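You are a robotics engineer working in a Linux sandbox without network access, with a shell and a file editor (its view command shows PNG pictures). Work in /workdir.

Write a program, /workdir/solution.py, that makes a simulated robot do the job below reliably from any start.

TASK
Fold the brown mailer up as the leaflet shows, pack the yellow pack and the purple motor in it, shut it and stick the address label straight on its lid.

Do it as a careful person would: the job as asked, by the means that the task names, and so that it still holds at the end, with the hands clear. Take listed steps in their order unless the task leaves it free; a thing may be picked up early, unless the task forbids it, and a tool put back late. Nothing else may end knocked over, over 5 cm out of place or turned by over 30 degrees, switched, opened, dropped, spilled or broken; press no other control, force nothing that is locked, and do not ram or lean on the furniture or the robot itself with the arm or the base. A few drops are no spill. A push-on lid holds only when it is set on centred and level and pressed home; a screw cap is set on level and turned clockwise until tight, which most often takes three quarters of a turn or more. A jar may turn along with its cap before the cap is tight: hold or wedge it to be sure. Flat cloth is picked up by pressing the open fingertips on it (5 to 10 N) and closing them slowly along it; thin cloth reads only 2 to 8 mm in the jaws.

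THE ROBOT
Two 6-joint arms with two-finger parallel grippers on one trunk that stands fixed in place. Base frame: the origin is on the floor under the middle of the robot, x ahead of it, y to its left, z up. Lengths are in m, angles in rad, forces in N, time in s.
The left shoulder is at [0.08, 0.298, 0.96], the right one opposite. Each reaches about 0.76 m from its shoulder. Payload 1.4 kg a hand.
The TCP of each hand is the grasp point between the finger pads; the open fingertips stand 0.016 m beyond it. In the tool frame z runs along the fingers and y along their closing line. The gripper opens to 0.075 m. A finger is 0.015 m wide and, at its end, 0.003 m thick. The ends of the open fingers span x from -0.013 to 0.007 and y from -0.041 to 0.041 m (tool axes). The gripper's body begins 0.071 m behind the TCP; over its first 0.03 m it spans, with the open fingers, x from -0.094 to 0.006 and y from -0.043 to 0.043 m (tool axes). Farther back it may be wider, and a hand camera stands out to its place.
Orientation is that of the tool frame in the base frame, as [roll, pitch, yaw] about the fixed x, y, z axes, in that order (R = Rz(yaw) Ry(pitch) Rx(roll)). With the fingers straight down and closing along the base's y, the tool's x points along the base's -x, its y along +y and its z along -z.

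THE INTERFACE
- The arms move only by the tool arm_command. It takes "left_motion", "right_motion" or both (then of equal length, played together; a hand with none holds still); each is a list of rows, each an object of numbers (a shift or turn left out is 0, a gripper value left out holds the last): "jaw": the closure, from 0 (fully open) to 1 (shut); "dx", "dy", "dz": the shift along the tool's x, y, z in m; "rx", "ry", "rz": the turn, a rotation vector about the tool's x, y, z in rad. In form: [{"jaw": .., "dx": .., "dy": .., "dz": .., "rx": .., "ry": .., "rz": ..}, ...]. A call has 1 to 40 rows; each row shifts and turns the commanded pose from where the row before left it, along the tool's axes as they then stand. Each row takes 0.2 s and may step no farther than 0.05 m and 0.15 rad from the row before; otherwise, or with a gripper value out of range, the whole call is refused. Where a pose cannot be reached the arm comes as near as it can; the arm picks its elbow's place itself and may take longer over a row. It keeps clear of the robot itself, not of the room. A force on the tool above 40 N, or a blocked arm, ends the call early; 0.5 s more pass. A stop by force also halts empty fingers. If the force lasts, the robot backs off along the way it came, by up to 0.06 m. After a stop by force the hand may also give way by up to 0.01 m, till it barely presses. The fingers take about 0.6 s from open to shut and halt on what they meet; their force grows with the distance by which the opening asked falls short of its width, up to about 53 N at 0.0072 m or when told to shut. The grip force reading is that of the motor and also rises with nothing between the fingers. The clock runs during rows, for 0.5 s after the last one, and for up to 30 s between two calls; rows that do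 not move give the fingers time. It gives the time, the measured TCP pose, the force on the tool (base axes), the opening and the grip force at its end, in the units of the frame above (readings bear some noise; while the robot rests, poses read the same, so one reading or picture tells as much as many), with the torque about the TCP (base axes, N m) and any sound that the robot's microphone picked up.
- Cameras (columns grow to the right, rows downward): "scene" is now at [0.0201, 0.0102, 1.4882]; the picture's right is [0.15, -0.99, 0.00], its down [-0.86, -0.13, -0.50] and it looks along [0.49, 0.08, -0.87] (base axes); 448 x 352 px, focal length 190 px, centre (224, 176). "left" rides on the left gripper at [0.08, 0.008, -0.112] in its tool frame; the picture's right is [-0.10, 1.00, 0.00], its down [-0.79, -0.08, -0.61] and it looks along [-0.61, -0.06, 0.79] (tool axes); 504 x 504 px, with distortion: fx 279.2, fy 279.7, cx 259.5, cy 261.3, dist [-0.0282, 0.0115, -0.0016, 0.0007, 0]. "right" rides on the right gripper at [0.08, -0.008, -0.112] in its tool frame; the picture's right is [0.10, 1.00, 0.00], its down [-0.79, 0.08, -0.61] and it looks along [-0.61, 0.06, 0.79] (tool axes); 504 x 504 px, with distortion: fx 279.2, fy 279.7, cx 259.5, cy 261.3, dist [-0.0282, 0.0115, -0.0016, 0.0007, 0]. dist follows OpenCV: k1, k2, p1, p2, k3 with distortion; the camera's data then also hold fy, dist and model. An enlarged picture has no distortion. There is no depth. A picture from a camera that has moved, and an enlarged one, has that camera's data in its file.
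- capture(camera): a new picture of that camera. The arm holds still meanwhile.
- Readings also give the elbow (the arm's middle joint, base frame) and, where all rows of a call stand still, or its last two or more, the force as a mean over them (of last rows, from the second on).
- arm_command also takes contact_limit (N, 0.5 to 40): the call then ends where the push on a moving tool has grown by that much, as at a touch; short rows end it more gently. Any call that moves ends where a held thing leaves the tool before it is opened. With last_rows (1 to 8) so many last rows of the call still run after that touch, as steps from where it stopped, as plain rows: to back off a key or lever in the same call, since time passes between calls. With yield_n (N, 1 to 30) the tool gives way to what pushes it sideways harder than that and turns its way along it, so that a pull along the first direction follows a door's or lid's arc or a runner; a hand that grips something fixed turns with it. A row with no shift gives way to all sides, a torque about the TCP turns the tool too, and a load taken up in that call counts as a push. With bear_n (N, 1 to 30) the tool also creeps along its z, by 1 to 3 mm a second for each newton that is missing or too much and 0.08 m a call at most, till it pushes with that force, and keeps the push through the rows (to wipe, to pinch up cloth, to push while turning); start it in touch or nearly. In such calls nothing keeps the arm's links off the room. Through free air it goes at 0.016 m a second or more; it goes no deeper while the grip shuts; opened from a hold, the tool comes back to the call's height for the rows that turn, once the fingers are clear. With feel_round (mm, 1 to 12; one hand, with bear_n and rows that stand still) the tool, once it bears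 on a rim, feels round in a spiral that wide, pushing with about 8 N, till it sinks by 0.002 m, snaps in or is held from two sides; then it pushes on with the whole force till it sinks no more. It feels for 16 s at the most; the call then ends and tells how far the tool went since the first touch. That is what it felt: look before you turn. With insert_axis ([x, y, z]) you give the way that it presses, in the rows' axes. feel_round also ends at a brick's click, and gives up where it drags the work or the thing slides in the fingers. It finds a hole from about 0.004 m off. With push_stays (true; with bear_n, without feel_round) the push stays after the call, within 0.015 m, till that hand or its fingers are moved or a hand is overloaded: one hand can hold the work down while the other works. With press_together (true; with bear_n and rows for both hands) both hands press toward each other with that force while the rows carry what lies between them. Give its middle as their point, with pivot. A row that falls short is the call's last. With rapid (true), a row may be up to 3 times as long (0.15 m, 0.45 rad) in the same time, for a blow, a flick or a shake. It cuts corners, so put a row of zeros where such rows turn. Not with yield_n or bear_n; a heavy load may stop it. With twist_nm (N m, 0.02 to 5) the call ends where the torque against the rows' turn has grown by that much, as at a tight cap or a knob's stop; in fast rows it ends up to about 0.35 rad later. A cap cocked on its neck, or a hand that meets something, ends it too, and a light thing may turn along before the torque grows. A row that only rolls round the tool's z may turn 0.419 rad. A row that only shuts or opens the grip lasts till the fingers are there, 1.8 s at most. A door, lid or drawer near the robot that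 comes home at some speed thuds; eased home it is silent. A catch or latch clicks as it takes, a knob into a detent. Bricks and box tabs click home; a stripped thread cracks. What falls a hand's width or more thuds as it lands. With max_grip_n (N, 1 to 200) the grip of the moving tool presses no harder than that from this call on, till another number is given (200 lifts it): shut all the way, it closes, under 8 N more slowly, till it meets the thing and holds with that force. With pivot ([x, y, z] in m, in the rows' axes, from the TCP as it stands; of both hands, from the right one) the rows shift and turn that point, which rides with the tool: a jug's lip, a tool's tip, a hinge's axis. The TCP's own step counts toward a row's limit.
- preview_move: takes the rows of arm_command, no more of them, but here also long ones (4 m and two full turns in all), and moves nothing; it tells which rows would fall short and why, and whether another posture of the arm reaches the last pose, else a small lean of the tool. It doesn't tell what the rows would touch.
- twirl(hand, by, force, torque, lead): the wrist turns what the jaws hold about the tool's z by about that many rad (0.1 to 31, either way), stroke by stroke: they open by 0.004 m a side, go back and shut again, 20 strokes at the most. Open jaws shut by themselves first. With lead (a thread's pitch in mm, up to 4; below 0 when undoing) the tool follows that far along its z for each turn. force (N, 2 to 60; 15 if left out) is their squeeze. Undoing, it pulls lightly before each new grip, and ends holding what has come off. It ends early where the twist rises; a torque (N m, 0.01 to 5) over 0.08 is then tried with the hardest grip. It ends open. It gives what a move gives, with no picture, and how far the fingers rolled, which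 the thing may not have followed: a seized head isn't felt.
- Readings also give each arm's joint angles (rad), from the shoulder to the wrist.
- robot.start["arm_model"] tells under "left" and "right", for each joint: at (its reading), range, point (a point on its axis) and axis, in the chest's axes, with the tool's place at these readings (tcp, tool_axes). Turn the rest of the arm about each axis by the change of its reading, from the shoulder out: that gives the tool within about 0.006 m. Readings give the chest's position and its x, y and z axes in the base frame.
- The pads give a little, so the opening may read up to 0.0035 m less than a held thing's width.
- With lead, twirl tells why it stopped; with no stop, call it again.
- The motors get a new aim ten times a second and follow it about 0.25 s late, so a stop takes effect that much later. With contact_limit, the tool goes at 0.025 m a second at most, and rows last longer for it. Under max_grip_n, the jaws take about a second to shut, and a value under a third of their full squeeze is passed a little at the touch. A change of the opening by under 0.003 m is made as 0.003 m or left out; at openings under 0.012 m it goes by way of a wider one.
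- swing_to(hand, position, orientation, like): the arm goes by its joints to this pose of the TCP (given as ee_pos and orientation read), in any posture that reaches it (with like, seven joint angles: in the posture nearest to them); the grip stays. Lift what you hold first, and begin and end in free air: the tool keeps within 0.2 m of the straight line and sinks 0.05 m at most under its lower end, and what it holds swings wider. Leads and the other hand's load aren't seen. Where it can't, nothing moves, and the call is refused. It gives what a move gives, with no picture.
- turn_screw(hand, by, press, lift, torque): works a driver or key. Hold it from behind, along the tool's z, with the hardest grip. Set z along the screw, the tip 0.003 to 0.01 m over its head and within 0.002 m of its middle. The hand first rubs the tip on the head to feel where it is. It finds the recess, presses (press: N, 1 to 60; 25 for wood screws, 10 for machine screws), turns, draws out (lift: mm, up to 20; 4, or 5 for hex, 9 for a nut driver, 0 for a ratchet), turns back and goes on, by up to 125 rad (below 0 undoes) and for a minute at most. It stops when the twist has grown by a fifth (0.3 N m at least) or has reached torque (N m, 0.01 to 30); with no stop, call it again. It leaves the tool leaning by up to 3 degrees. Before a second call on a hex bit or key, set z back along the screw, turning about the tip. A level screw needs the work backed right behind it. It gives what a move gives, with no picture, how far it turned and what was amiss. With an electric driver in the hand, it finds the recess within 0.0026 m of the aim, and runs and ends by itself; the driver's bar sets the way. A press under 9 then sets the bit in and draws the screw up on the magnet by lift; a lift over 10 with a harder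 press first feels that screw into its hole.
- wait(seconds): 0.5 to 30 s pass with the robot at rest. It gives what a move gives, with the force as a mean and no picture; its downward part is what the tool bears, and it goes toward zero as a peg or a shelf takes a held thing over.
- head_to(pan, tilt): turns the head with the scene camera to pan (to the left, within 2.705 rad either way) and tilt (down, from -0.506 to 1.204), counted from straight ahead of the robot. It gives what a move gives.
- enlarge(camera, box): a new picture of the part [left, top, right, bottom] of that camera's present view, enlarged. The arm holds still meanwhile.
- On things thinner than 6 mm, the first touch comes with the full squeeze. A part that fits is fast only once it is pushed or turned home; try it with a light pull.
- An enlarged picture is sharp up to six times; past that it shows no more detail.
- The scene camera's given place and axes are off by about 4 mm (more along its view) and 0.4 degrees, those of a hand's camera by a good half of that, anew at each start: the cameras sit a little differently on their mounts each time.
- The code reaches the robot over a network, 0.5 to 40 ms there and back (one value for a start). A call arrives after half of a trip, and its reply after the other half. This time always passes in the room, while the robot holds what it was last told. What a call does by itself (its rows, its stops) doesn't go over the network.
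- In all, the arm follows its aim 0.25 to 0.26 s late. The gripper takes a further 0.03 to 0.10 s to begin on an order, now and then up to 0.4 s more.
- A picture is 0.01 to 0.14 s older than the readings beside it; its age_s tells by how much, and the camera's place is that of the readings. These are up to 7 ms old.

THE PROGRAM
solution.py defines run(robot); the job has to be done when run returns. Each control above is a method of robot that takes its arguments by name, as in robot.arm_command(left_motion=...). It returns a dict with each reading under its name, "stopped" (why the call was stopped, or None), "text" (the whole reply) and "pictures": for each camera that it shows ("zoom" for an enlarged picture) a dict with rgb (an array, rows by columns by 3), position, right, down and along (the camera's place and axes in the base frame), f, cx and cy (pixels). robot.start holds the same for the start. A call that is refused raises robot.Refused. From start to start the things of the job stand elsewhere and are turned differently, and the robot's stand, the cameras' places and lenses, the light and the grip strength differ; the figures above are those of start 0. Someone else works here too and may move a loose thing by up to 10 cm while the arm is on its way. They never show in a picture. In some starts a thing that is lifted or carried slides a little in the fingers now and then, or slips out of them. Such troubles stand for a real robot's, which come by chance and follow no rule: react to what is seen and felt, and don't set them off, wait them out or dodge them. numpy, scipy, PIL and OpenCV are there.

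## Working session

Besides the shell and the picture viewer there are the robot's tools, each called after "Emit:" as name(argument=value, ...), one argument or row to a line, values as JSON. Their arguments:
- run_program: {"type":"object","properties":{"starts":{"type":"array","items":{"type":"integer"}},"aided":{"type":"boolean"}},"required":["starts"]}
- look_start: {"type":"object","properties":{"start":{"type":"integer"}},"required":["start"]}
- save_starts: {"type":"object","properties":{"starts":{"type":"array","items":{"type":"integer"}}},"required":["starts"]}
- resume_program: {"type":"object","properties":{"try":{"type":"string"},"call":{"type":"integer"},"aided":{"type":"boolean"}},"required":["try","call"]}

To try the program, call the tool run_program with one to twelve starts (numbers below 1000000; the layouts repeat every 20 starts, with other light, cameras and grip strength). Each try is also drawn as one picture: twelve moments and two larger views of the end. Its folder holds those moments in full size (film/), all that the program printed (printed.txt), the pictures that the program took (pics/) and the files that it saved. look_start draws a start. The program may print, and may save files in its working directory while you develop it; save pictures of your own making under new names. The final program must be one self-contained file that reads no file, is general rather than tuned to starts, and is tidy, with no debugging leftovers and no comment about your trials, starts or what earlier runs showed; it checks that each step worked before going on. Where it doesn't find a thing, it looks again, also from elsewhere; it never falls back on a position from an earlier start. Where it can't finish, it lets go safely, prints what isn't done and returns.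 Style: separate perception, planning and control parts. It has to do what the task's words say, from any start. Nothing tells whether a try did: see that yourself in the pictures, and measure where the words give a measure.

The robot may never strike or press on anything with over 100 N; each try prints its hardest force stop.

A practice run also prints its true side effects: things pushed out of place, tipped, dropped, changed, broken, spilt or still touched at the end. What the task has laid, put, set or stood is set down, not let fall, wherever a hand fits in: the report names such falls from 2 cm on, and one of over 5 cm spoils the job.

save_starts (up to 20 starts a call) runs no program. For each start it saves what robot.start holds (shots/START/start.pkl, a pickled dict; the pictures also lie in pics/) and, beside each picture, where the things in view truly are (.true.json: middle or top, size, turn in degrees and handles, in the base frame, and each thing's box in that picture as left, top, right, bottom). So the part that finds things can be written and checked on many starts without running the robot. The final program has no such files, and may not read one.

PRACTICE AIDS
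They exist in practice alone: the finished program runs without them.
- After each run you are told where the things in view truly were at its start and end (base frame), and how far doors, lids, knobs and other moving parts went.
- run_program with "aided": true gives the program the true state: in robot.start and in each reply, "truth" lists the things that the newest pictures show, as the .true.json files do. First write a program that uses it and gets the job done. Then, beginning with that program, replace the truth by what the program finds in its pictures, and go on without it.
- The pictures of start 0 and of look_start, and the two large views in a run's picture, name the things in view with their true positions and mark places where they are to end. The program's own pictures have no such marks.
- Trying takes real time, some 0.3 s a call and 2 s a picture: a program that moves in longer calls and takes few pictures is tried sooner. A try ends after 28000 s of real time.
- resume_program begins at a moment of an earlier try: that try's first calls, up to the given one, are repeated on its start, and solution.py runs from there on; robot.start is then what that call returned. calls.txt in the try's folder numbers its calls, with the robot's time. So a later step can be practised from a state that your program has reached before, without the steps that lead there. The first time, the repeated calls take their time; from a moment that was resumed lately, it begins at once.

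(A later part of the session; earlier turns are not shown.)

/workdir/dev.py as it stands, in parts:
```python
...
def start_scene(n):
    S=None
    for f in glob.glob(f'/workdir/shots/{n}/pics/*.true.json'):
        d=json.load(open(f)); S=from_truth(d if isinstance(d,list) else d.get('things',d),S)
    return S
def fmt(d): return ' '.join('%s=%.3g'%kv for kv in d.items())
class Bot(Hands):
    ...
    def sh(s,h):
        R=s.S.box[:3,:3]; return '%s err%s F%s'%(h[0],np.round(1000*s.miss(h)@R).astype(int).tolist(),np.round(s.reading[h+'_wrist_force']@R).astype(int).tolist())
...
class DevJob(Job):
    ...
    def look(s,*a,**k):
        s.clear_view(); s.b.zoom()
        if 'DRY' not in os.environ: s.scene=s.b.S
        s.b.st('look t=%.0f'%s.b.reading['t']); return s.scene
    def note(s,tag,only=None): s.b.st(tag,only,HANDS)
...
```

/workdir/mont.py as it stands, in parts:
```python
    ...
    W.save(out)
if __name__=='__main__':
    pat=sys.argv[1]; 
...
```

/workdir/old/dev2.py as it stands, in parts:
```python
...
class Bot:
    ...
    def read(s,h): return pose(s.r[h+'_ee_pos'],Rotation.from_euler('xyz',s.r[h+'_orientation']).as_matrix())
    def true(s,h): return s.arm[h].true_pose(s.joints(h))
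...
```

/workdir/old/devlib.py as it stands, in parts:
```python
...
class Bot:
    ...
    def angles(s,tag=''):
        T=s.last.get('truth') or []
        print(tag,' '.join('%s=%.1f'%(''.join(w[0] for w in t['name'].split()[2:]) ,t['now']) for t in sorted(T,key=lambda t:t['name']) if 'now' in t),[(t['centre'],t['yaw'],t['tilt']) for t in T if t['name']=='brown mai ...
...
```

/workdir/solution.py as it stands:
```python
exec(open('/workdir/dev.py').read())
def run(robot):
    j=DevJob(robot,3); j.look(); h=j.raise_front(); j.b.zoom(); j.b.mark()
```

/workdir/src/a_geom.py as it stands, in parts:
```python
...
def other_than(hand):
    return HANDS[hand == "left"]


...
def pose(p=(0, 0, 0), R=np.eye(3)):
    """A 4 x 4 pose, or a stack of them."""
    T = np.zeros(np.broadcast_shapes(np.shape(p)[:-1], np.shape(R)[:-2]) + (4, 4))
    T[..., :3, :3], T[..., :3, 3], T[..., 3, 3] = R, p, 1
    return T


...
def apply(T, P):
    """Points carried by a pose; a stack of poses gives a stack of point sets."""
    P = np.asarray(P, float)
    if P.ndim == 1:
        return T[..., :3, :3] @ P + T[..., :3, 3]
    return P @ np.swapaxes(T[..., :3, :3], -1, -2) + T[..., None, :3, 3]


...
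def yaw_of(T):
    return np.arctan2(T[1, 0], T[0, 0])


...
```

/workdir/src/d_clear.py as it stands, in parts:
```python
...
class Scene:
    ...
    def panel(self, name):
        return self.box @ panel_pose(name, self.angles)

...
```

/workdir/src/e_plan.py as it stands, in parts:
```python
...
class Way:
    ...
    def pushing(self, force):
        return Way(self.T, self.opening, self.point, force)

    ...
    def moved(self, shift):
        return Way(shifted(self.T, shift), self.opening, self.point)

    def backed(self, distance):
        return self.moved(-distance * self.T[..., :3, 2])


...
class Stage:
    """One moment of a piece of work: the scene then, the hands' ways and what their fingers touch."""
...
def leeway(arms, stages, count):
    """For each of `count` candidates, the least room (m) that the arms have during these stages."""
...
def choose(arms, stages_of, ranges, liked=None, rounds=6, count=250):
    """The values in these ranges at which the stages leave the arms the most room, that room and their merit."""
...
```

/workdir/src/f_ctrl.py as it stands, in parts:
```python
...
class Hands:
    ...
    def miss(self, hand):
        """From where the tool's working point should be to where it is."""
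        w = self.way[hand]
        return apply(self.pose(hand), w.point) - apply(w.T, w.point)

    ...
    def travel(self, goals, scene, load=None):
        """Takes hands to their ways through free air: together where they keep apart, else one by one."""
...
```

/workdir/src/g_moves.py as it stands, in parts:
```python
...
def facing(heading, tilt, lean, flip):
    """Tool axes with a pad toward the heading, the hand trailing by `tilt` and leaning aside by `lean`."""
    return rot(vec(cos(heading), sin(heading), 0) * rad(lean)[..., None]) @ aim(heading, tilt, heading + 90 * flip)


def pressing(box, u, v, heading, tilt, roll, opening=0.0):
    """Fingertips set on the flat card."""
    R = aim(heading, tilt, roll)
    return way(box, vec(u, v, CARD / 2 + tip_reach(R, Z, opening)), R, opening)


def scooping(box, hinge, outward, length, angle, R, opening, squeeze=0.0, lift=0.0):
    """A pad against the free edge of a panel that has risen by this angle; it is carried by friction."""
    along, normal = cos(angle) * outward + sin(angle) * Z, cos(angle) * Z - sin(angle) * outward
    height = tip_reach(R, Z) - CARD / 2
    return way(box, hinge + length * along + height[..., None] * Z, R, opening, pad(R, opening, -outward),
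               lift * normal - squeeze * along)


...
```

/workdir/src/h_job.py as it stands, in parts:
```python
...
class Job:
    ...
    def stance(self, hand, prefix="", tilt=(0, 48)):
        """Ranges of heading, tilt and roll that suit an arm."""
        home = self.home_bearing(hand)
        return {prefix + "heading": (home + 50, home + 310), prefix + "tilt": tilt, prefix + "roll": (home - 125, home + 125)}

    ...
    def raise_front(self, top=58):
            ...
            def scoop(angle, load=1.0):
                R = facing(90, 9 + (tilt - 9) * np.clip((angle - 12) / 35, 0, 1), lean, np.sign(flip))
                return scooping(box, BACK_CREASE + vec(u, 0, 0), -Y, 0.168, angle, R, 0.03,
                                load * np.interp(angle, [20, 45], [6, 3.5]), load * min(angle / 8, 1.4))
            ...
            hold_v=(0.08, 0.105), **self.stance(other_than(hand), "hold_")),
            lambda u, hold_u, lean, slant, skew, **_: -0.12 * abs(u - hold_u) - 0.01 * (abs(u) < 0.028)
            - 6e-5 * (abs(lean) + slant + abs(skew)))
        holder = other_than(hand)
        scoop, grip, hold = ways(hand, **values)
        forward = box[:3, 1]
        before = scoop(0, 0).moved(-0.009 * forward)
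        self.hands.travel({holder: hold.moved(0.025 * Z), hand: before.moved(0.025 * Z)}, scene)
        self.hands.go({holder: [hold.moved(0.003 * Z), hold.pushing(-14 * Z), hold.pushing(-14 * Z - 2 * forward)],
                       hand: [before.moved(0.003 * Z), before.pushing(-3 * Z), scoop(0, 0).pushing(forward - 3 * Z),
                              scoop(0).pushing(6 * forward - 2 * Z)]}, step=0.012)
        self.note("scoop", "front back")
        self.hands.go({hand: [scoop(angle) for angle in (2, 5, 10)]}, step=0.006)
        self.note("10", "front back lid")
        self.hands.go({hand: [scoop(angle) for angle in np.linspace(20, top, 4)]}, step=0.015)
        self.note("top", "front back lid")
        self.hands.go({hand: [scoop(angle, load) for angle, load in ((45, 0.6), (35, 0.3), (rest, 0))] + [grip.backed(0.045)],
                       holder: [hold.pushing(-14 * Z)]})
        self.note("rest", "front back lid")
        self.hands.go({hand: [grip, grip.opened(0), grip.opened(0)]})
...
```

View /workdir/runs/035_start3/film.png

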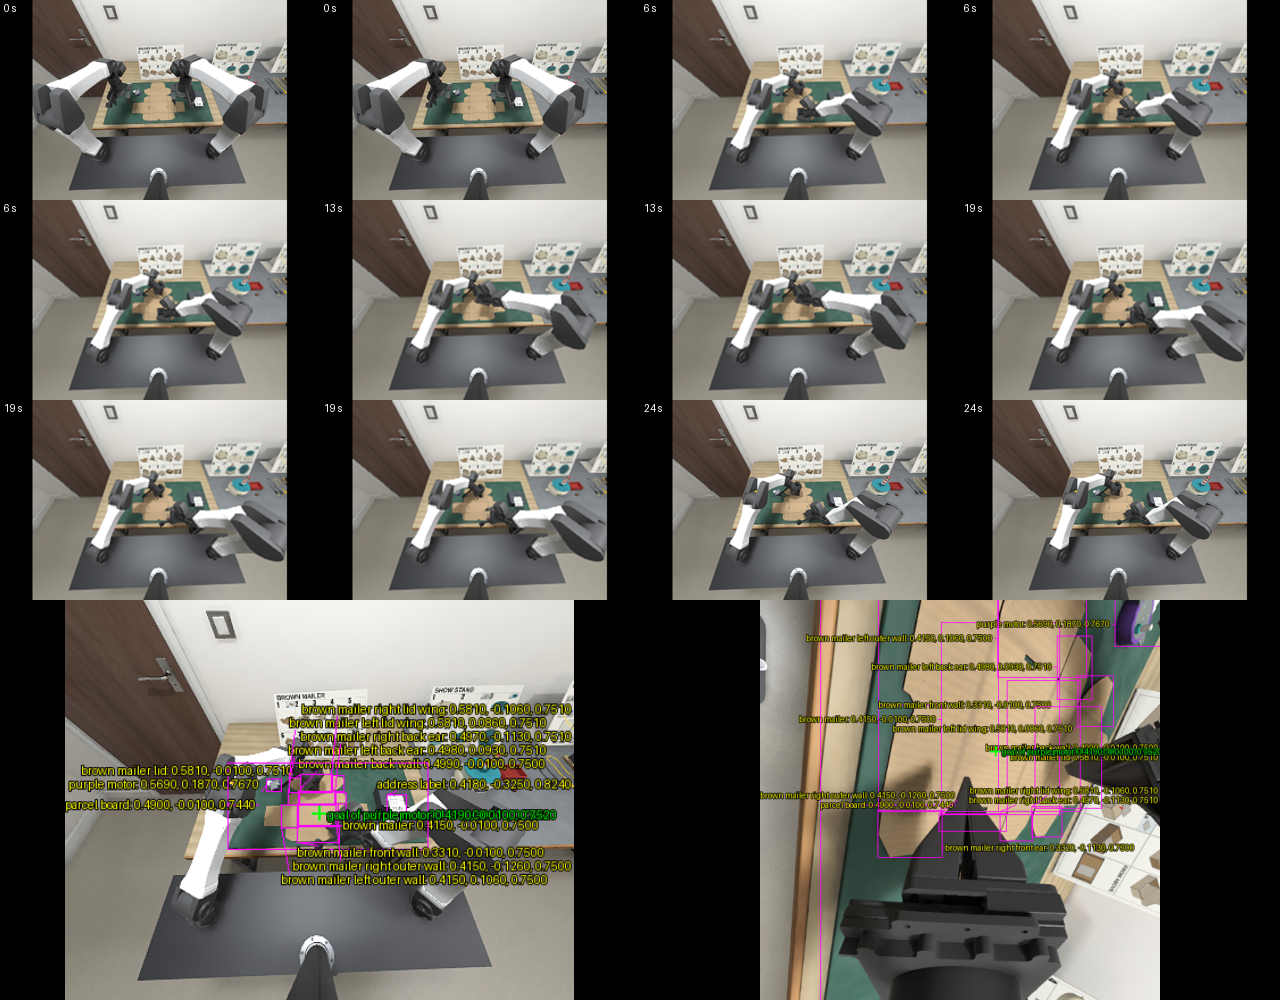

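```bash
cd /workdir; cat exp.py; cat runs/035_start3/calls.txt | cut -c1-200; ls runs | tail -8; cat runs/034_start3/solution.py 2>/dev/null | head -60; ls runs/034_start3
```

```text
exec(open('/workdir/dev.py').read())
def support(R,n,opening=0.0):
    return 0.007*np.abs(dot(R[...,0],n))+(opening/2+FINGER_END)*np.abs(dot(R[...,1],n))
def hold_way(S,u,v,heading,tilt,roll,force=0,opening=0.0,side=(0,0,0)):
    R=aim(heading,tilt,roll)
    return way(S.box,vec(u,v,CARD/2+support(R,Z,opening)),R,opening,force=np.array(side)-force*Z)
def pad(R,opening):
    return vec(0,-np.sign(R[...,2,1])*opening/2,0.016)
def front_way(S,a,u,t1,t2,skew,lean,load=1.0,out=0.0,op=0.024):
    share=np.clip((a-15)/60,0,1); t=t1+share*(t2-t1)
    R=rot(vec(0,-rad(lean),0))@aim(90+skew*share,t,180+skew*share)
    d=np.interp(a,[0,10,40,70,170],[0,0.001,0.005,0.01,0.014]); r=0.065-d*sin(np.minimum(a+t,90))+out; off=0.0015+d*np.maximum(cos(a+t),0)
    n=vec(0,sin(a),cos(a)); e=vec(0,-cos(a),sin(a))
    off=off-0.007*np.abs(dot(R[...,0],n))*(1 if a<45 else -1)
    T=load*min(a/11,1)*0.2/0.06; N=load*np.interp(a,[0,25,60],[3.5,3.5,0])
    return way(S.box,vec(u,-0.0515,0)+np.asarray(r)[...,None]*e-np.asarray(off)[...,None]*n,R,op,pad(R,op),T*n-N*e)
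def front_plan(A,S,hand='left'):
    other=HANDS[hand=='left']
    def stages(u,t2,skew,lean,hu,hv,hh,ht,hr):
        H=hold_way(S,hu,hv,hh,ht,hr,15)
        return [Stage(S.but(front=a),{hand:front_way(S,a,u,7,t2,skew,lean),other:H},['front']) for a in (0,15,45,90,135,175)]
    return choose(A,stages,dict(u=(-0.06,0.06),t2=(7,45),skew=(-20,20),lean=(-25,25),hu=(-0.07,0.07),hv=(0.025,0.036),hh=(120,420),ht=(0,45),hr=(-270,90)),liked=lambda u,hu,lean,skew,**k:-0.15*abs(u-hu)-5e-5*(abs(lean)+abs(skew))-0.01*(abs(u)<0.025),rounds=7)
1 1.8 s arm_command
2 1.8 s enlarge
3 6.0 s arm_command
4 8.6 s arm_command
5 10.4 s arm_command
6 13.1 s arm_command
7 19.2 s arm_command
8 21.8 s arm_command
9 23.7 s arm_command
10 23.7 s enlarge
028_start3
029_start3
030_start3
031_start3
032_start3
033_start3
034_start3
035_start3
exec(open('/workdir/exp.py').read())
def run(robot):
    b=Bot(robot,3); S=b.S; op=0.016
    def W(u,tilt,lean,a,N=0,T=0,out=0,up=0,down=0):
        R=rot(vec(0,-rad(lean),0))@aim(90,tilt,180); r=0.065+out
        return way(b.S.box,vec(u,-0.0515-r*cos(a),r*sin(a)-0.0015+0.003*sin(tilt)+0.007*abs(sin(lean))+up),R,op,pad(R,op),[0,N*cos(a)+T*sin(a),-N*sin(a)+T*cos(a)-down])
    V=((6,0),(6,22),(0,0),(15,0),(28,0))
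    def stages(u,hu,hv,hh,ht,hr):
        H=hold_way(S,hu,hv,hh,ht,hr,15,side=(0,-3,0)); return [Stage(S.but(front=13),{'left':W(u,t,l,13,7,3.1),'right':H},['front']) for t,l in V[:3]]
    p,room=choose(b.arms,stages,dict(u=(-0.07,0.07),hu=(-0.07,0.07),hv=(0.02,0.036),hh=(120,420),ht=(0,48),hr=(-270,90)),liked=lambda u,hu,**k:-0.1*abs(u-hu),rounds=7); print(fmt(p),room); u=p['u']
    H=lambda f=0,c=0: hold_way(S,p['hu'],p['hv'],p['hh'],p['ht'],p['hr'],f,side=(0,-c,0))
    b.park('left'); b.travel('right',H().moved([0,0,0.03]),S); b.travel('left',W(u,6,0,0,out=0.008,up=0.03),S)
    b.go({'right':[H().moved([0,0,0.003]),H(15)]}); b.mark()
    for t,lean in V:
        for N in (5,7):
            w=lambda *a,**k: W(u,t,lean,*a,**k)
            b.go({'left':[w(0,out=0.008,up=0.012),w(0,out=0.008,up=0.002),w(0,out=0.007,down=3)],'right':[H(15)]})
            b.go({'left':[w(0,1,down=3),w(0,N,down=3),w(0,N,down=2)],'right':[H(15),H(15,0.4*N)]},step=0.004); b.st('t%d lean%d N%d'%(t,lean,N),'front back',['left'])
            try: b.go({'left':[w(4,N,1),w(13,N,3.1)]},step=0.005)
            except Trouble: pass
            b.st('      ','front back',['left'])
            b.go({'left':[w(3,1),w(0,out=0.008,up=0.012)],'right':[H(15)]},step=0.01)
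    b.st()
calls.txt
film
film.png
mark_3_9.10.pkl
pics
printed.txt
solution.py
```

```bash
cd /workdir; cat runs/034_start3/printed.txt
```

```text
u=-0.0492 hu=-0.0207 hv=0.0267 hh=191 ht=47 hr=-82.2 0.016141497526615686
MARK  4 t=9
t6 lean0 N5 back=0 front=-0 | 415 -10 -90.0 t0 l err[-1, 2, 1] F[-1, -6, 2]
       back=0 front=0 | 415 -10 -90.0 t0 l err[7, 30, 7] F[0, -1, 0]
t6 lean0 N7 back=0 front=-0 | 415 -10 -90.0 t0 l err[-2, 2, 1] F[-1, -6, 3]
       back=0 front=9 | 416 -10 -90.0 t0 l err[-2, 1, -2] F[2, -6, -3]
t6 lean22 N5 back=0 front=-0 | 416 -10 -90.0 t0 l err[-3, 1, 1] F[-1, -5, 3]
       back=0 front=9 | 416 -10 -90.0 t0 l err[-4, 1, -4] F[1, -5, -3]
t6 lean22 N7 back=0 front=0 | 416 -10 -90.0 t0 l err[-4, 1, 0] F[-3, -8, 2]
       back=0 front=10 | 416 -10 -90.0 t0 l err[-5, 1, -3] F[0, -4, -3]
t0 lean0 N5 back=0 front=-0 | 416 -11 -90.0 t0 l err[0, 9, 3] F[-3, -4, 4]
       back=0 front=0 | 416 -11 -90.0 t0 l err[11, 35, 9] F[2, 2, 0]
t0 lean0 N7 back=0 front=0 | 417 -11 -90.0 t0 l err[1, 9, 3] F[-2, -5, 0]
       back=0 front=0 | 417 -11 -90.0 t0 l err[14, 45, 9] F[0, 1, -1]
t15 lean0 N5 back=0 front=-0 | 417 -11 -90.0 t0 l err[-1, 1, 0] F[0, -5, 2]
       back=0 front=0 | 417 -11 -90.0 t0 l err[7, 25, 11] F[1, 0, -1]
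t15 lean0 N7 back=0 front=0 | 417 -11 -90.0 t0 l err[-2, 2, 1] F[-1, -7, 1]
       back=0 front=11 | 417 -11 -90.0 t0 l err[-3, 1, -2] F[2, -6, -1]
t28 lean0 N5 back=0 front=0 | 417 -11 -90.0 t0 l err[-2, 1, 1] F[1, -4, 1]
       back=0 front=1 | 417 -11 -90.0 t0 l err[7, 26, 16] F[0, 1, -2]
t28 lean0 N7 back=0 front=0 | 418 -11 -90.0 t0 l err[0, 2, 1] F[-2, -6, 0]
       back=0 front=0 | 418 -11 -90.0 t0 l err[6, 33, 19] F[-1, -1, 0]
  | 418 -11 -90.0 t0
```

```bash
cd /workdir; python3 - <<'E'
s=open('src/h_job.py').read()
old=s[s.index("        self.hands.go({holder: [hold.moved(0.003 * Z)"):s.index('        self.note("scoop"')]
new='''        self.hands.go({holder: [hold.moved(0.003 * Z), hold.pushing(-14 * Z)],
                       hand: [before.moved(0.002 * Z), before.pushing(-3 * Z)]}, step=0.012)
        self.note("down", "front back")
        self.hands.go({holder: [hold.pushing(-14 * Z), hold.pushing(-14 * Z - 2 * forward)],
                       hand: [scoop(0, 0).pushing(forward - 3 * Z), scoop(0).pushing(6 * forward - 3 * Z)]}, step=0.004)
'''
open('src/h_job.py','w').write(s.replace(old,new))
E
python3 dry.py 3
```

```text
plan raise the front wall right u=0.0329 flip=-1 tilt=30.3 lean=28.2 slant=32 skew=22.5 hold_u=0.0356 hold_v=0.0948 hold_heading=0.941 hold_tilt=42.4 hold_roll=-168 room 5 1.2s
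MARK  11 t=22
dry ok t=22
```

Emit:
run_program(
  starts=[3],
  aided=true,
)

```text
start 3: the program ran to its end; ended at 25 s after 11 calls; force stops 0; side effects: none; picture: runs/036_start3/film.png
truly, at the start (base frame, m): brown mailer middle [0.415, -0.01, 0.75], turned -90.0 degrees; yellow pack middle [0.58, 0.354, 0.762], turned -41.0 degrees; brown mailer inside top [0.419, -0.01, 0.752], turned -90.0 degrees; purple motor middle [0.569, 0.187, 0.767], turned 68.0 degrees; address label middle [0.418, -0.325, 0.824], turned -90.0 degrees; brown mailer left inner wall middle [0.415, 0.177, 0.75], turned to -0.0 degrees (shut 90.0, open 0.0); brown mailer left wall top middle [0.415, 0.142, 0.75], turned to -0.0 degrees (shut 90.0, open 0.0); brown mailer right front ear middle [0.332, -0.113, 0.75], turned to -0.0 degrees (shut 90.0, open 0.0); brown mailer left front ear middle [0.332, 0.093, 0.75], turned to -0.0 degrees (shut 90.0, open 0.0); brown mailer left outer wall middle [0.415, 0.106, 0.75], turned to -0.0 degrees (shut 90.0, open 0.0); brown mailer right wall top middle [0.415, -0.162, 0.75], turned to -0.0 degrees (shut 90.0, open 0.0); brown mailer right outer wall middle [0.415, -0.126, 0.75], turned to 0.0 degrees (shut 90.0, open 0.0); brown mailer right inner wall middle [0.415, -0.197, 0.75], turned to -0.0 degrees (shut 90.0, open 0.0); brown mailer front wall middle [0.331, -0.01, 0.75], turned to 0.0 degrees (shut 90.0, open 0.0); brown mailer left back ear middle [0.498, 0.093, 0.75], turned to 0.0 degrees (shut 90.0, open 0.0); brown mailer right back ear middle [0.498, -0.113, 0.75], turned to 0.0 degrees (shut 90.0, open 0.0)
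truly, at the end (base frame, m): brown mailer middle [0.415, -0.01, 0.751], turned -90.0 degrees; yellow pack middle [0.58, 0.354, 0.762], turned -41.0 degrees; brown mailer inside top [0.419, -0.01, 0.752], turned -90.0 degrees; purple motor middle [0.569, 0.187, 0.767], turned 68.0 degrees; address label middle [0.418, -0.325, 0.824], turned -90.0 degrees; brown mailer back wall middle [0.499, -0.01, 0.75], turned to -0.0 degrees (shut 90.0, open 0.0); parcel board middle [0.49, -0.01, 0.744], turned -90.0 degrees; brown mailer front wall middle [0.331, -0.01, 0.751], turned to -0.0 degrees (shut 90.0, open 0.0); brown mailer lid middle [0.581, -0.01, 0.75], turned to 0.0 degrees (shut 90.0, open 0.0); brown mailer right front ear middle [0.332, -0.112, 0.751], turned to -0.0 degrees (shut 90.0, open 0.0); brown mailer left back ear middle [0.497, 0.093, 0.751], turned to 0.0 degrees (shut 90.0, open 0.0); brown mailer right back ear middle [0.497, -0.112, 0.751], turned to 0.0 degrees (shut 90.0, open 0.0); brown mailer left lid wing middle [0.581, 0.086, 0.751], turned to 0.1 degrees (shut 90.0, open 0.0); brown mailer right lid wing middle [0.581, -0.106, 0.751], turned to 0.1 degrees (shut 90.0, open 0.0); brown mailer right outer wall middle [0.415, -0.126, 0.751], turned to 0.0 degrees (shut 90.0, open 0.0); brown mailer left outer wall middle [0.415, 0.106, 0.751], turned to 0.0 degrees (shut 90.0, open 0.0)
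truly, parts that move: brown mailer left inner wall turns from 90 (shut) to 0 (open) degrees: -0 at the start, -0 to -0 on the way, -0 at the end; brown mailer left wall top turns from 90 (shut) to 0 (open) degrees: -0 at the start, -0 to -0 on the way, -0 at the end; brown mailer right front ear turns from 90 (shut) to 0 (open) degrees: -0 at the start, -0 to -0 on the way, -0 at the end; brown mailer left front ear turns from 90 (shut) to 0 (open) degrees: -0 at the start, -0 to -0 on the way, -0 at the end; brown mailer left outer wall turns from 90 (shut) to 0 (open) degrees: -0 at the start, -0 to -0 on the way, 0 at the end; brown mailer right wall top turns from 90 (shut) to 0 (open) degrees: -0 at the start, -0 to -0 on the way, -0 at the end; brown mailer right outer wall turns from 90 (shut) to 0 (open) degrees: 0 at the start, 0 to 0 on the way, 0 at the end; brown mailer right inner wall turns from 90 (shut) to 0 (open) degrees: -0 at the start, -0 to -0 on the way, -0 at the end
look t=2  | 415 -10 -90.0 t0
plan raise the front wall right u=0.0329 flip=-1 tilt=30.3 lean=28.2 slant=32 skew=22.5 hold_u=0.0356 hold_v=0.0948 hold_heading=0.941 hold_tilt=42.4 hold_roll=-168 room 5 1.0s
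down back=-0 front=-0 | 415 -10 -90.0 t0 l err[-1, -2, -1] F[2, 3, 14] r err[3, -2, 0] F[1, 0, 3]
scoop back=-0 front=0 | 415 -10 -90.0 t0 l err[-1, -3, -1] F[0, 2, 13] r err[8, 2, -1] F[1, -6, 3]
10 back=0 front=-0 lid=0 | 415 -10 -90.0 t0 l err[-1, -3, 0] F[0, 2, 16] r err[-12, 43, 17] F[-1, -1, -2]
top back=-0 front=-0 lid=0 | 415 -10 -90.0 t0 l err[-1, -3, 0] F[1, 1, 14] r err[7, 8, 0] F[1, -1, -1]
rest back=-0 front=-0 lid=0 | 415 -10 -90.0 t0 l err[-2, -3, -1] F[1, 1, 15] r err[1, 0, -1] F[-1, 1, 0]
grip back=-0 front=-0 lid=0 | 415 -10 -90.0 t0 l err[-2, -3, -1] F[0, 0, 14] r err[1, -1, 1] F[-1, 0, 0]
MARK  11 t=24
```

```bash
cd /workdir; cat > top.py <<'E'
exec(open('/workdir/dev.py').read())
def draw(S,board=None,extra=None,title=''):
    im=np.full((330,480,3),255,np.uint8); k=400
    px=lambda P: np.c_[240-k*P[:,1],330-k*(P[:,0]-0.03)].astype(np.int32)
    if board is not None: cv2.fillPoly(im,[px(board[:2]+np.array([[-.21,-.43],[-.21,.43],[.21,.43],[.21,-.43]]))],(190,220,190))
    for n,o in OUTLINES.items():
        P=px(apply(S.panel(n),np.c_[o,0*o[:,0]])); cv2.fillPoly(im,[P],(120,160,200) if n!='front' else (60,60,220)); cv2.polylines(im,[P],True,(0,0,0))
    for n,(T,s) in S.blocks.items(): cv2.polylines(im,[px(apply(T,np.array([[-1,-1,0],[-1,1,0],[1,1,0],[1,-1,0]])*s/2))],True,(200,0,0),2)
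    for y in(-.3,.3): cv2.circle(im,tuple(px(np.array([[.06,y]]))[0].tolist()),10,(0,0,0),-1)
    cv2.line(im,(0,int(330-k*.14)),(480,int(330-k*.14)),(128,128,128)); cv2.putText(im,title,(5,25),0,0.8,(0,0,0),2)
    return im
def board_of(n):
    for f in glob.glob(f'/workdir/shots/{n}/pics/*.true.json'):
        d=json.load(open(f))
        for t in (d if isinstance(d,list) else d.get('things',d)):
            if t['name']=='parcel board': return np.array(t['centre'])
if __name__=='__main__':
    ims=[]
    for n in range(20):
        S=start_scene(n); b=board_of(n)
        if b is None: f=S.blocks['feeder'][0][:3,3]; b=np.array([f[0]-0.031+0.072,f[1]+0.315,0])
        ims.append(cv2.resize(draw(S,b,title=str(n)),None,fx=.7,fy=.7,interpolation=cv2.INTER_AREA))
    cv2.imwrite('v/a.png',np.vstack([np.hstack(ims[i:i+4]) for i in range(0,20,4)]))
E
python3 top.py
```

```text
(no output)
```

View /workdir/v/a.png

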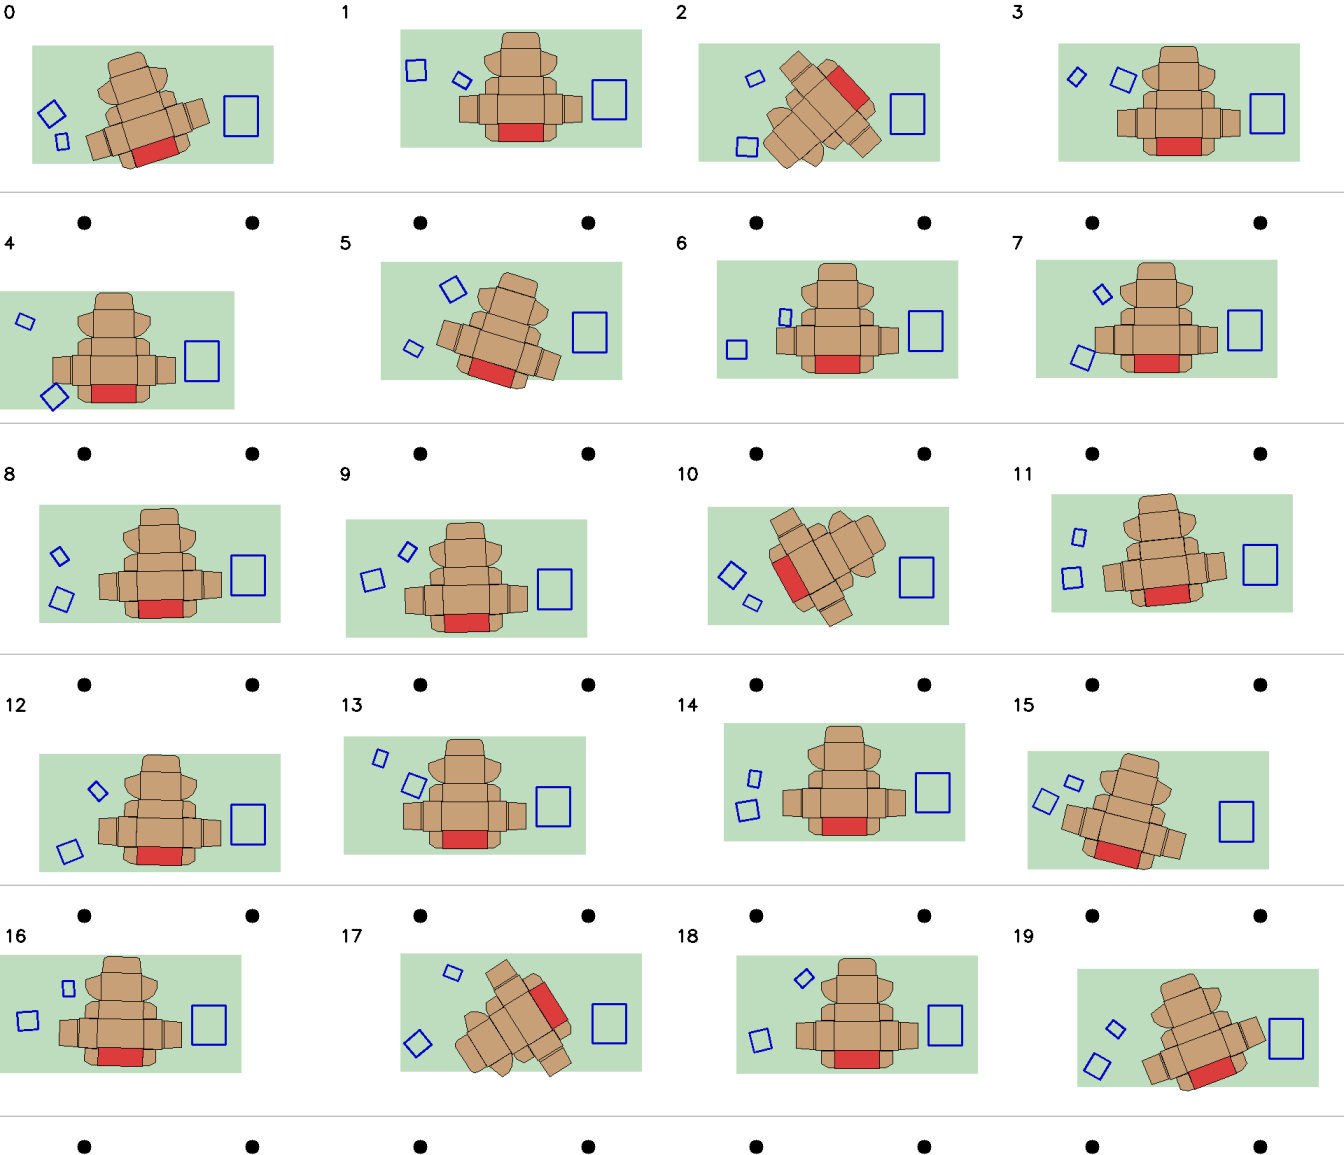

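```bash
cd /workdir
cat > solution.py <<'E'
exec(open('/workdir/dev.py').read())
def run(robot):
    j=DevJob(robot,3); j.look(); b=j.b; S=j.scene
    for hand in HANDS:
        holder=other_than(hand); sd=b.arms[hand].side; u=-sd*0.045
        def W(box,flip,lean,tilt,a=0,N=0,T=0,du=0):
            R=facing(90,tilt,np.array(lean*1.0),flip); return scooping(box,BACK_CREASE+vec(u+du,0,0),-Y,0.168,a,R,0.03,N,T)
        V=[(f,l,t) for f in (1,-1) for l in (-25,0,25) for t in (8,)]
        V=[v for v in V if leeway(b.arms,[Stage(S,{hand:W(S.box,*v,N=9)},['front'])],1)[0][0]>0.002]; print(hand,V)
        def stages(hold_u,hold_v,hold_heading,hold_tilt,hold_roll):
            H=pressing(S.box,hold_u,hold_v,hold_heading,hold_tilt,hold_roll).pushing(-14*Z)
            return [Stage(S,{hand:W(S.box,*v,N=9),holder:H},['front']) for v in V]
        p,room,_=choose(b.arms,stages,dict(hold_u=(-0.07,0.07),hold_v=(0.08,0.105),**j.stance(holder,'hold_')),lambda hold_u,**k:-0.1*abs(hold_u-u)); print(fmt(p),room)
        hold=pressing(S.box,*p.values()); fw=S.box[:3,1]
        b.travel({holder:hold.moved(0.025*Z),hand:W(S.box,*V[0]).moved(0.03*Z-0.009*fw)},S)
        b.go({holder:[hold.moved(0.003*Z),hold.pushing(-14*Z)]})
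        for v in V:
            for N,rec in ((6,0),(6,1),(9,0),(9,1)):
                box=pose(np.r_[b.S.box[:2,3],0.7505],rot(Z*yaw_of(b.S.box))); w=lambda **k: W(box,*v,**k)
                before=w().moved(-0.008*fw)
                try:
                    if N==6 and not rec: b.travel({hand:before.moved(0.02*Z)},S)
                    b.go({hand:[before.moved(0.01*Z),before.moved(0.002*Z),before.pushing(-3*Z)],holder:[hold.pushing(-14*Z)]},step=0.012); o=b.sh(hand)
                    b.go({holder:[hold.pushing(-14*Z),hold.pushing(-14*Z-0.35*N*fw)],hand:[w().pushing(fw-3*Z),w().pushing(N*fw-3*Z)]},step=0.004); o+=' '+b.sh(hand)
                    du=0
                    if rec:
                        du=b.miss(hand)@box[:3,0]; b.go({hand:[w(du=du).pushing(N*fw-1.5*Z)]})
                    b.go({hand:[w(du=du,a=a,N=N,T=min(a/8,1.4)) for a in (2,5,9)]},step=0.006); o+=' '+b.sh(hand)
                    print(v,N,rec,o.replace(' ','').replace(hand[0]+'err',' '),'back %.0f'%b.S.angles.get('back',0),'x%.0f'%(1e3*b.S.box[0,3]))
                    b.go({hand:[w(a=2,N=1),before.moved(0.012*Z)],holder:[hold.pushing(-14*Z)]},step=0.015)
                except Trouble as e: print(v,N,rec,'T',str(e)[:60])
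        b.go({holder:[hold,hold.backed(0.04)],hand:[before.moved(0.04*Z)]}); j.look(); S=j.scene
E
python3 dry.py 3 | grep -v '^('
```

```text
left [(1, -25, 8), (1, 0, 8), (1, 25, 8)]
hold_u=-0.0281 hold_v=0.1 hold_heading=164 hold_tilt=46 hold_roll=-74.6 0.014836356571413413
GUARD? -4 mm at t=44.8
GUARD? -2 mm at t=50.9
GUARD? -0 mm at t=58.2
GUARD? -4 mm at t=58.2
GUARD? -1 mm at t=64.1
GUARD? -3 mm at t=64.1
GUARD? -7 mm at t=64.1
GUARD? -11 mm at t=64.1
GUARD? -0 mm at t=69.3
GUARD? -4 mm at t=69.3
GUARD? -7 mm at t=69.3
GUARD? -4 mm at t=75.4
GUARD? -7 mm at t=75.4
GUARD? -9 mm at t=75.4
GUARD? -13 mm at t=75.4
GUARD? -16 mm at t=75.4
GUARD? -5 mm at t=76.9
right [(-1, -25, 8), (-1, 0, 8), (-1, 25, 8)]
hold_u=0.0257 hold_v=0.1 hold_heading=14.1 hold_tilt=45.8 hold_roll=-108 0.015298548262593472
GUARD? -1 mm at t=93.9
GUARD? -1 mm at t=99.8
GUARD? -4 mm at t=99.8
GUARD? -7 mm at t=99.8
GUARD? -10 mm at t=99.8
GUARD? -1 mm at t=105.0
GUARD? -4 mm at t=105.0
GUARD? -5 mm at t=111.1
GUARD? -7 mm at t=111.1
GUARD? -10 mm at t=111.1
GUARD? -13 mm at t=111.1
GUARD? -16 mm at t=111.1
GUARD? -5 mm at t=112.6
GUARD? -1 mm at t=129.1
GUARD? -6 mm at t=129.1
GUARD? -4 mm at t=135.2
dry ok t=167
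```

```bash
cd /workdir; sed -i 's/hold_roll).pushing(-14\*Z)$/hold_roll).pushing(-14*Z-3*S.box[:3,1])/; s/hand:W(S.box,\*v,N=9),holder:H/hand:W(S.box,*v,N=9,a=9,T=1.4),holder:H/' solution.py; python3 dry.py 3 | grep -v '^(' | head
```

```text
left [(1, -25, 8), (1, 0, 8), (1, 25, 8)]
hold_u=0.0176 hold_v=0.102 hold_heading=170 hold_tilt=48 hold_roll=-106 0.018151035070419312
GUARD? -4 mm at t=67.6
GUARD? -4 mm at t=73.0
GUARD? -3 mm at t=74.5
GUARD? -2 mm at t=75.2
right [(-1, -25, 8), (-1, 0, 8), (-1, 25, 8)]
hold_u=-0.0164 hold_v=0.104 hold_heading=6.07 hold_tilt=47.2 hold_roll=-92.7 0.017264101407783533
dry ok t=166
```

Emit:
run_program(
  starts=[3],
  aided=true,
)

```text
start 3: the program ran to its end; ended at 164 s after 119 calls; force stops 0; side effects: none; picture: runs/037_start3/film.png
truly, at the start (base frame, m): brown mailer middle [0.415, -0.01, 0.75], turned -90.0 degrees; yellow pack middle [0.58, 0.354, 0.762], turned -41.0 degrees; brown mailer inside top [0.419, -0.01, 0.752], turned -90.0 degrees; purple motor middle [0.569, 0.187, 0.767], turned 68.0 degrees; address label middle [0.418, -0.325, 0.824], turned -90.0 degrees; brown mailer left inner wall middle [0.415, 0.177, 0.75], turned to -0.0 degrees (shut 90.0, open 0.0); brown mailer left wall top middle [0.415, 0.142, 0.75], turned to -0.0 degrees (shut 90.0, open 0.0); brown mailer right front ear middle [0.332, -0.113, 0.75], turned to -0.0 degrees (shut 90.0, open 0.0); brown mailer left front ear middle [0.332, 0.093, 0.75], turned to -0.0 degrees (shut 90.0, open 0.0); brown mailer left outer wall middle [0.415, 0.106, 0.75], turned to -0.0 degrees (shut 90.0, open 0.0); brown mailer right wall top middle [0.415, -0.162, 0.75], turned to -0.0 degrees (shut 90.0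, open 0.0); brown mailer right outer wall middle [0.415, -0.126, 0.75], turned to 0.0 degrees (shut 90.0, open 0.0); brown mailer right inner wall middle [0.415, -0.197, 0.75], turned to -0.0 degrees (shut 90.0, open 0.0); brown mailer front wall middle [0.331, -0.01, 0.75], turned to 0.0 degrees (shut 90.0, open 0.0); brown mailer left back ear middle [0.498, 0.093, 0.75], turned to 0.0 degrees (shut 90.0, open 0.0); brown mailer right back ear middle [0.498, -0.113, 0.75], turned to 0.0 degrees (shut 90.0, open 0.0)
truly, at the end (base frame, m): brown mailer middle [0.52, -0.012, 0.75], turned -45.0 degrees; yellow pack middle [0.58, 0.354, 0.762], turned -41.0 degrees; brown mailer inside top [0.523, -0.009, 0.752], turned -45.0 degrees; purple motor middle [0.532, 0.218, 0.767], turned 55.0 degrees; address label middle [0.418, -0.325, 0.824], turned -90.0 degrees; label feeder middle [0.461, -0.325, 0.786], turned -90.0 degrees; brown mailer left inner wall middle [0.388, 0.12, 0.751], turned to 0.0 degrees (shut 90.0, open 0.0); brown mailer left wall top middle [0.413, 0.095, 0.75], turned to 0.0 degrees (shut 90.0, open 0.0); brown mailer right front ear middle [0.535, -0.143, 0.75], turned to 0.0 degrees (shut 90.0, open 0.0); brown mailer front wall middle [0.461, -0.071, 0.75], turned to -0.0 degrees (shut 90.0, open 0.0); brown mailer left outer wall middle [0.438, 0.07, 0.75], turned to 0.0 degrees (shut 90.0, open 0.0); brown mailer left back ear middle [0.506, 0.119, 0.75], turned to -0.0 degrees (shut 90.0, open 0.0); brown mailer left lid wing middle [0.57, 0.173, 0.752], turned to 1.0 degrees (shut 90.0, open 0.0); brown mailer left front ear middle [0.389, 0.002, 0.75], turned to 0.0 degrees (shut 90.0, open 0.0); parcel board middle [0.49, -0.01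, 0.744], turned -90.0 degrees; brown mailer right outer wall middle [0.602, -0.094, 0.75], turned to 0.0 degrees (shut 90.0, open 0.0)
truly, parts that move: brown mailer left inner wall turns from 90 (shut) to 0 (open) degrees: -0 at the start, -0 to -0 on the way, 0 at the end; brown mailer left wall top turns from 90 (shut) to 0 (open) degrees: -0 at the start, -0 to -0 on the way, 0 at the end; brown mailer right front ear turns from 90 (shut) to 0 (open) degrees: -0 at the start, -0 to -0 on the way, 0 at the end; brown mailer left front ear turns from 90 (shut) to 0 (open) degrees: -0 at the start, -0 to -0 on the way, 0 at the end; brown mailer left outer wall turns from 90 (shut) to 0 (open) degrees: -0 at the start, -0 to 1.7 on the way, 0 at the end; brown mailer right wall top turns from 90 (shut) to 0 (open) degrees: -0 at the start, -0 to -0 on the way, -0 at the end; brown mailer right outer wall turns from 90 (shut) to 0 (open) degrees: 0 at the start, 0 to 0.1 on the way, 0 at the end; brown mailer right inner wall turns from 90 (shut) to 0 (open) degrees: -0 at the start, -0 to -0 on the way, 0 at the end
-2,-8,2] [11,62,25]F[-1,-2,-1] back -0 x422
(1, -25, 8) 9 1  [-3,-3,1]F[-1,-2,5] [-7,2,0]F[-1,-7,2] [-5,3,-2]F[-1,-8,-1] back 7 x425
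(1, 0, 8) 6 0  [1,-1,0]F[1,0,5] [-2,2,0]F[-2,-7,3] [-2,2,-1]F[-1,-6,-1] back 7 x425
(1, 0, 8) 6 1  [2,-2,0]F[1,0,7] [-2,1,0]F[-2,-8,4] [0,2,-2]F[0,-5,-1] back 7 x426
(1, 0, 8) 9 0  [0,-2,0]F[1,-1,6] [-4,3,0]F[1,-9,3] [-6,3,-1]F[-2,-8,-2] back 7 x427
(1, 0, 8) 9 1  [1,-1,0]F[0,-1,4] [-3,2,0]F[-1,-9,2] [-3,3,-2]F[0,-8,-3] back 7 x429
(1, 25, 8) 6 0  [3,0,0]F[-1,-2,5] [2,1,0]F[-1,-7,2] [2,1,-3]F[0,-6,-1] back 7 x429
(1, 25, 8) 6 1  [3,1,0]F[2,0,5] [-1,0,0]F[-1,-7,2] [8,30,2]F[0,0,-1] back -0 x429
(1, 25, 8) 9 0  [2,2,0]F[3,2,4] [-3,3,1]F[-1,-9,3] [-4,3,-2]F[0,-6,-2] back 7 x432
(1, 25, 8) 9 1  [2,-1,1]F[-1,-2,4] [-3,3,1]F[-1,-9,3] [-5,6,1]F[-1,-8,-2] back 8 x437
look t=86  | 436 10 -102.0 t0
right [(-1, -25, 8), (-1, 0, 8), (-1, 25, 8)]
hold_u=-0.0584 hold_v=0.0814 hold_heading=20.6 hold_tilt=48 hold_roll=-94.2 0.006755818938683648
(-1, -25, 8) 6 0  [-3,-1,-1]F[5,-2,4] [-3,2,-1]F[3,-6,3] [5,7,-5]F[0,-4,-1] back 6 x440
(-1, -25, 8) 6 1  [-2,0,0]F[-4,1,3] [-2,2,-1]F[1,-6,3] [5,4,-6]F[-2,-3,-2] back 7 x442
(-1, -25, 8) 9 0  [-2,-1,0]F[-2,2,4] [8,11,-2]F[4,-8,5] [11,13,-2]F[1,-5,-1] back 7 x451
(-1, -25, 8) 9 1  [-2,0,-1]F[1,-2,4] [10,12,0]F[1,-7,2] [9,19,-1]F[1,-6,-1] back 8 x465
(-1, 0, 8) 6 0  [-2,1,0]F[-1,1,5] [6,5,-1]F[0,-6,4] [7,6,-6]F[1,-5,-2] back 6 x469
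(-1, 0, 8) 6 1  [-1,0,-1]F[-1,-2,5] [6,6,-1]F[-2,-4,3] [6,8,-5]F[1,-4,-2] back 7 x475
(-1, 0, 8) 9 0  [-1,1,-1]F[-2,1,4] [25,15,1]F[1,-8,1] [19,16,2]F[1,-6,-2] back 8 x488
(-1, 0, 8) 9 1  [-1,1,-1]F[-2,-1,6] [28,16,3]F[0,-5,1] [12,77,25]F[-1,0,0] back -0 x511
(-1, 25, 8) 6 0  [0,1,-1]F[-1,-2,4] [30,8,-2]F[-1,-5,2] [15,50,13]F[2,3,0] back 0 x523
TEXT ['right hand out of reach, approached as far as the arm can: row 2 (row 2: joint 6 at its end (1 is at the shoulder); short by 0.011 m and 0.017 rad)']
(-1, 25, 8) 6 1 T , approached as far as the arm can: row 2 (row 2: joint 6 at
TEXT ['right hand out of reach, approached as far as the arm can: row 2 (row 2: joint 6 at its end (1 is at the shoulder); short by 0.009 m and 0.017 rad)']
(-1, 25, 8) 9 0 T , approached as far as the arm can: row 2 (row 2: joint 6 at
TEXT ['right hand out of reach, approached as far as the arm can: row 3 (row 3: joint 6 at its end (1 is at the shoulder); short by 0.024 m and 0.087 rad)']
(-1, 25, 8) 9 1 T , approached as far as the arm can: row 3 (row 3: joint 6 at
look t=164 lid=4 | 520 -12 -45.0 t0
```

```bash
cd /workdir; head -8 runs/037_start3/printed.txt
```

```text
look t=2  | 415 -10 -90.0 t0
left [(1, -25, 8), (1, 0, 8), (1, 25, 8)]
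hold_u=0.0176 hold_v=0.102 hold_heading=170 hold_tilt=48 hold_roll=-106 0.018151035070419312
(1, -25, 8) 6 0  [-3,-2,0]F[-1,0,7] [-8,2,0]F[-1,-5,2] [-7,2,-3]F[-1,-5,-2] back 6 x416
(1, -25, 8) 6 1  [-3,-1,0]F[-2,-2,8] [-6,3,0]F[-2,-7,3] [0,4,0]F[-2,-5,-2] back 8 x417
(1, -25, 8) 9 0  [-2,-4,0]F[1,0,4] [-8,7,0]F[-2,-8,2] [11,62,25]F[-1,-2,-1] back -0 x422
(1, -25, 8) 9 1  [-3,-3,1]F[-1,-2,5] [-7,2,0]F[-1,-7,2] [-5,3,-2]F[-1,-8,-1] back 7 x425
(1, 0, 8) 6 0  [1,-1,0]F[1,0,5] [-2,2,0]F[-2,-7,3] [-2,2,-1]F[-1,-6,-1] back 7 x425
```

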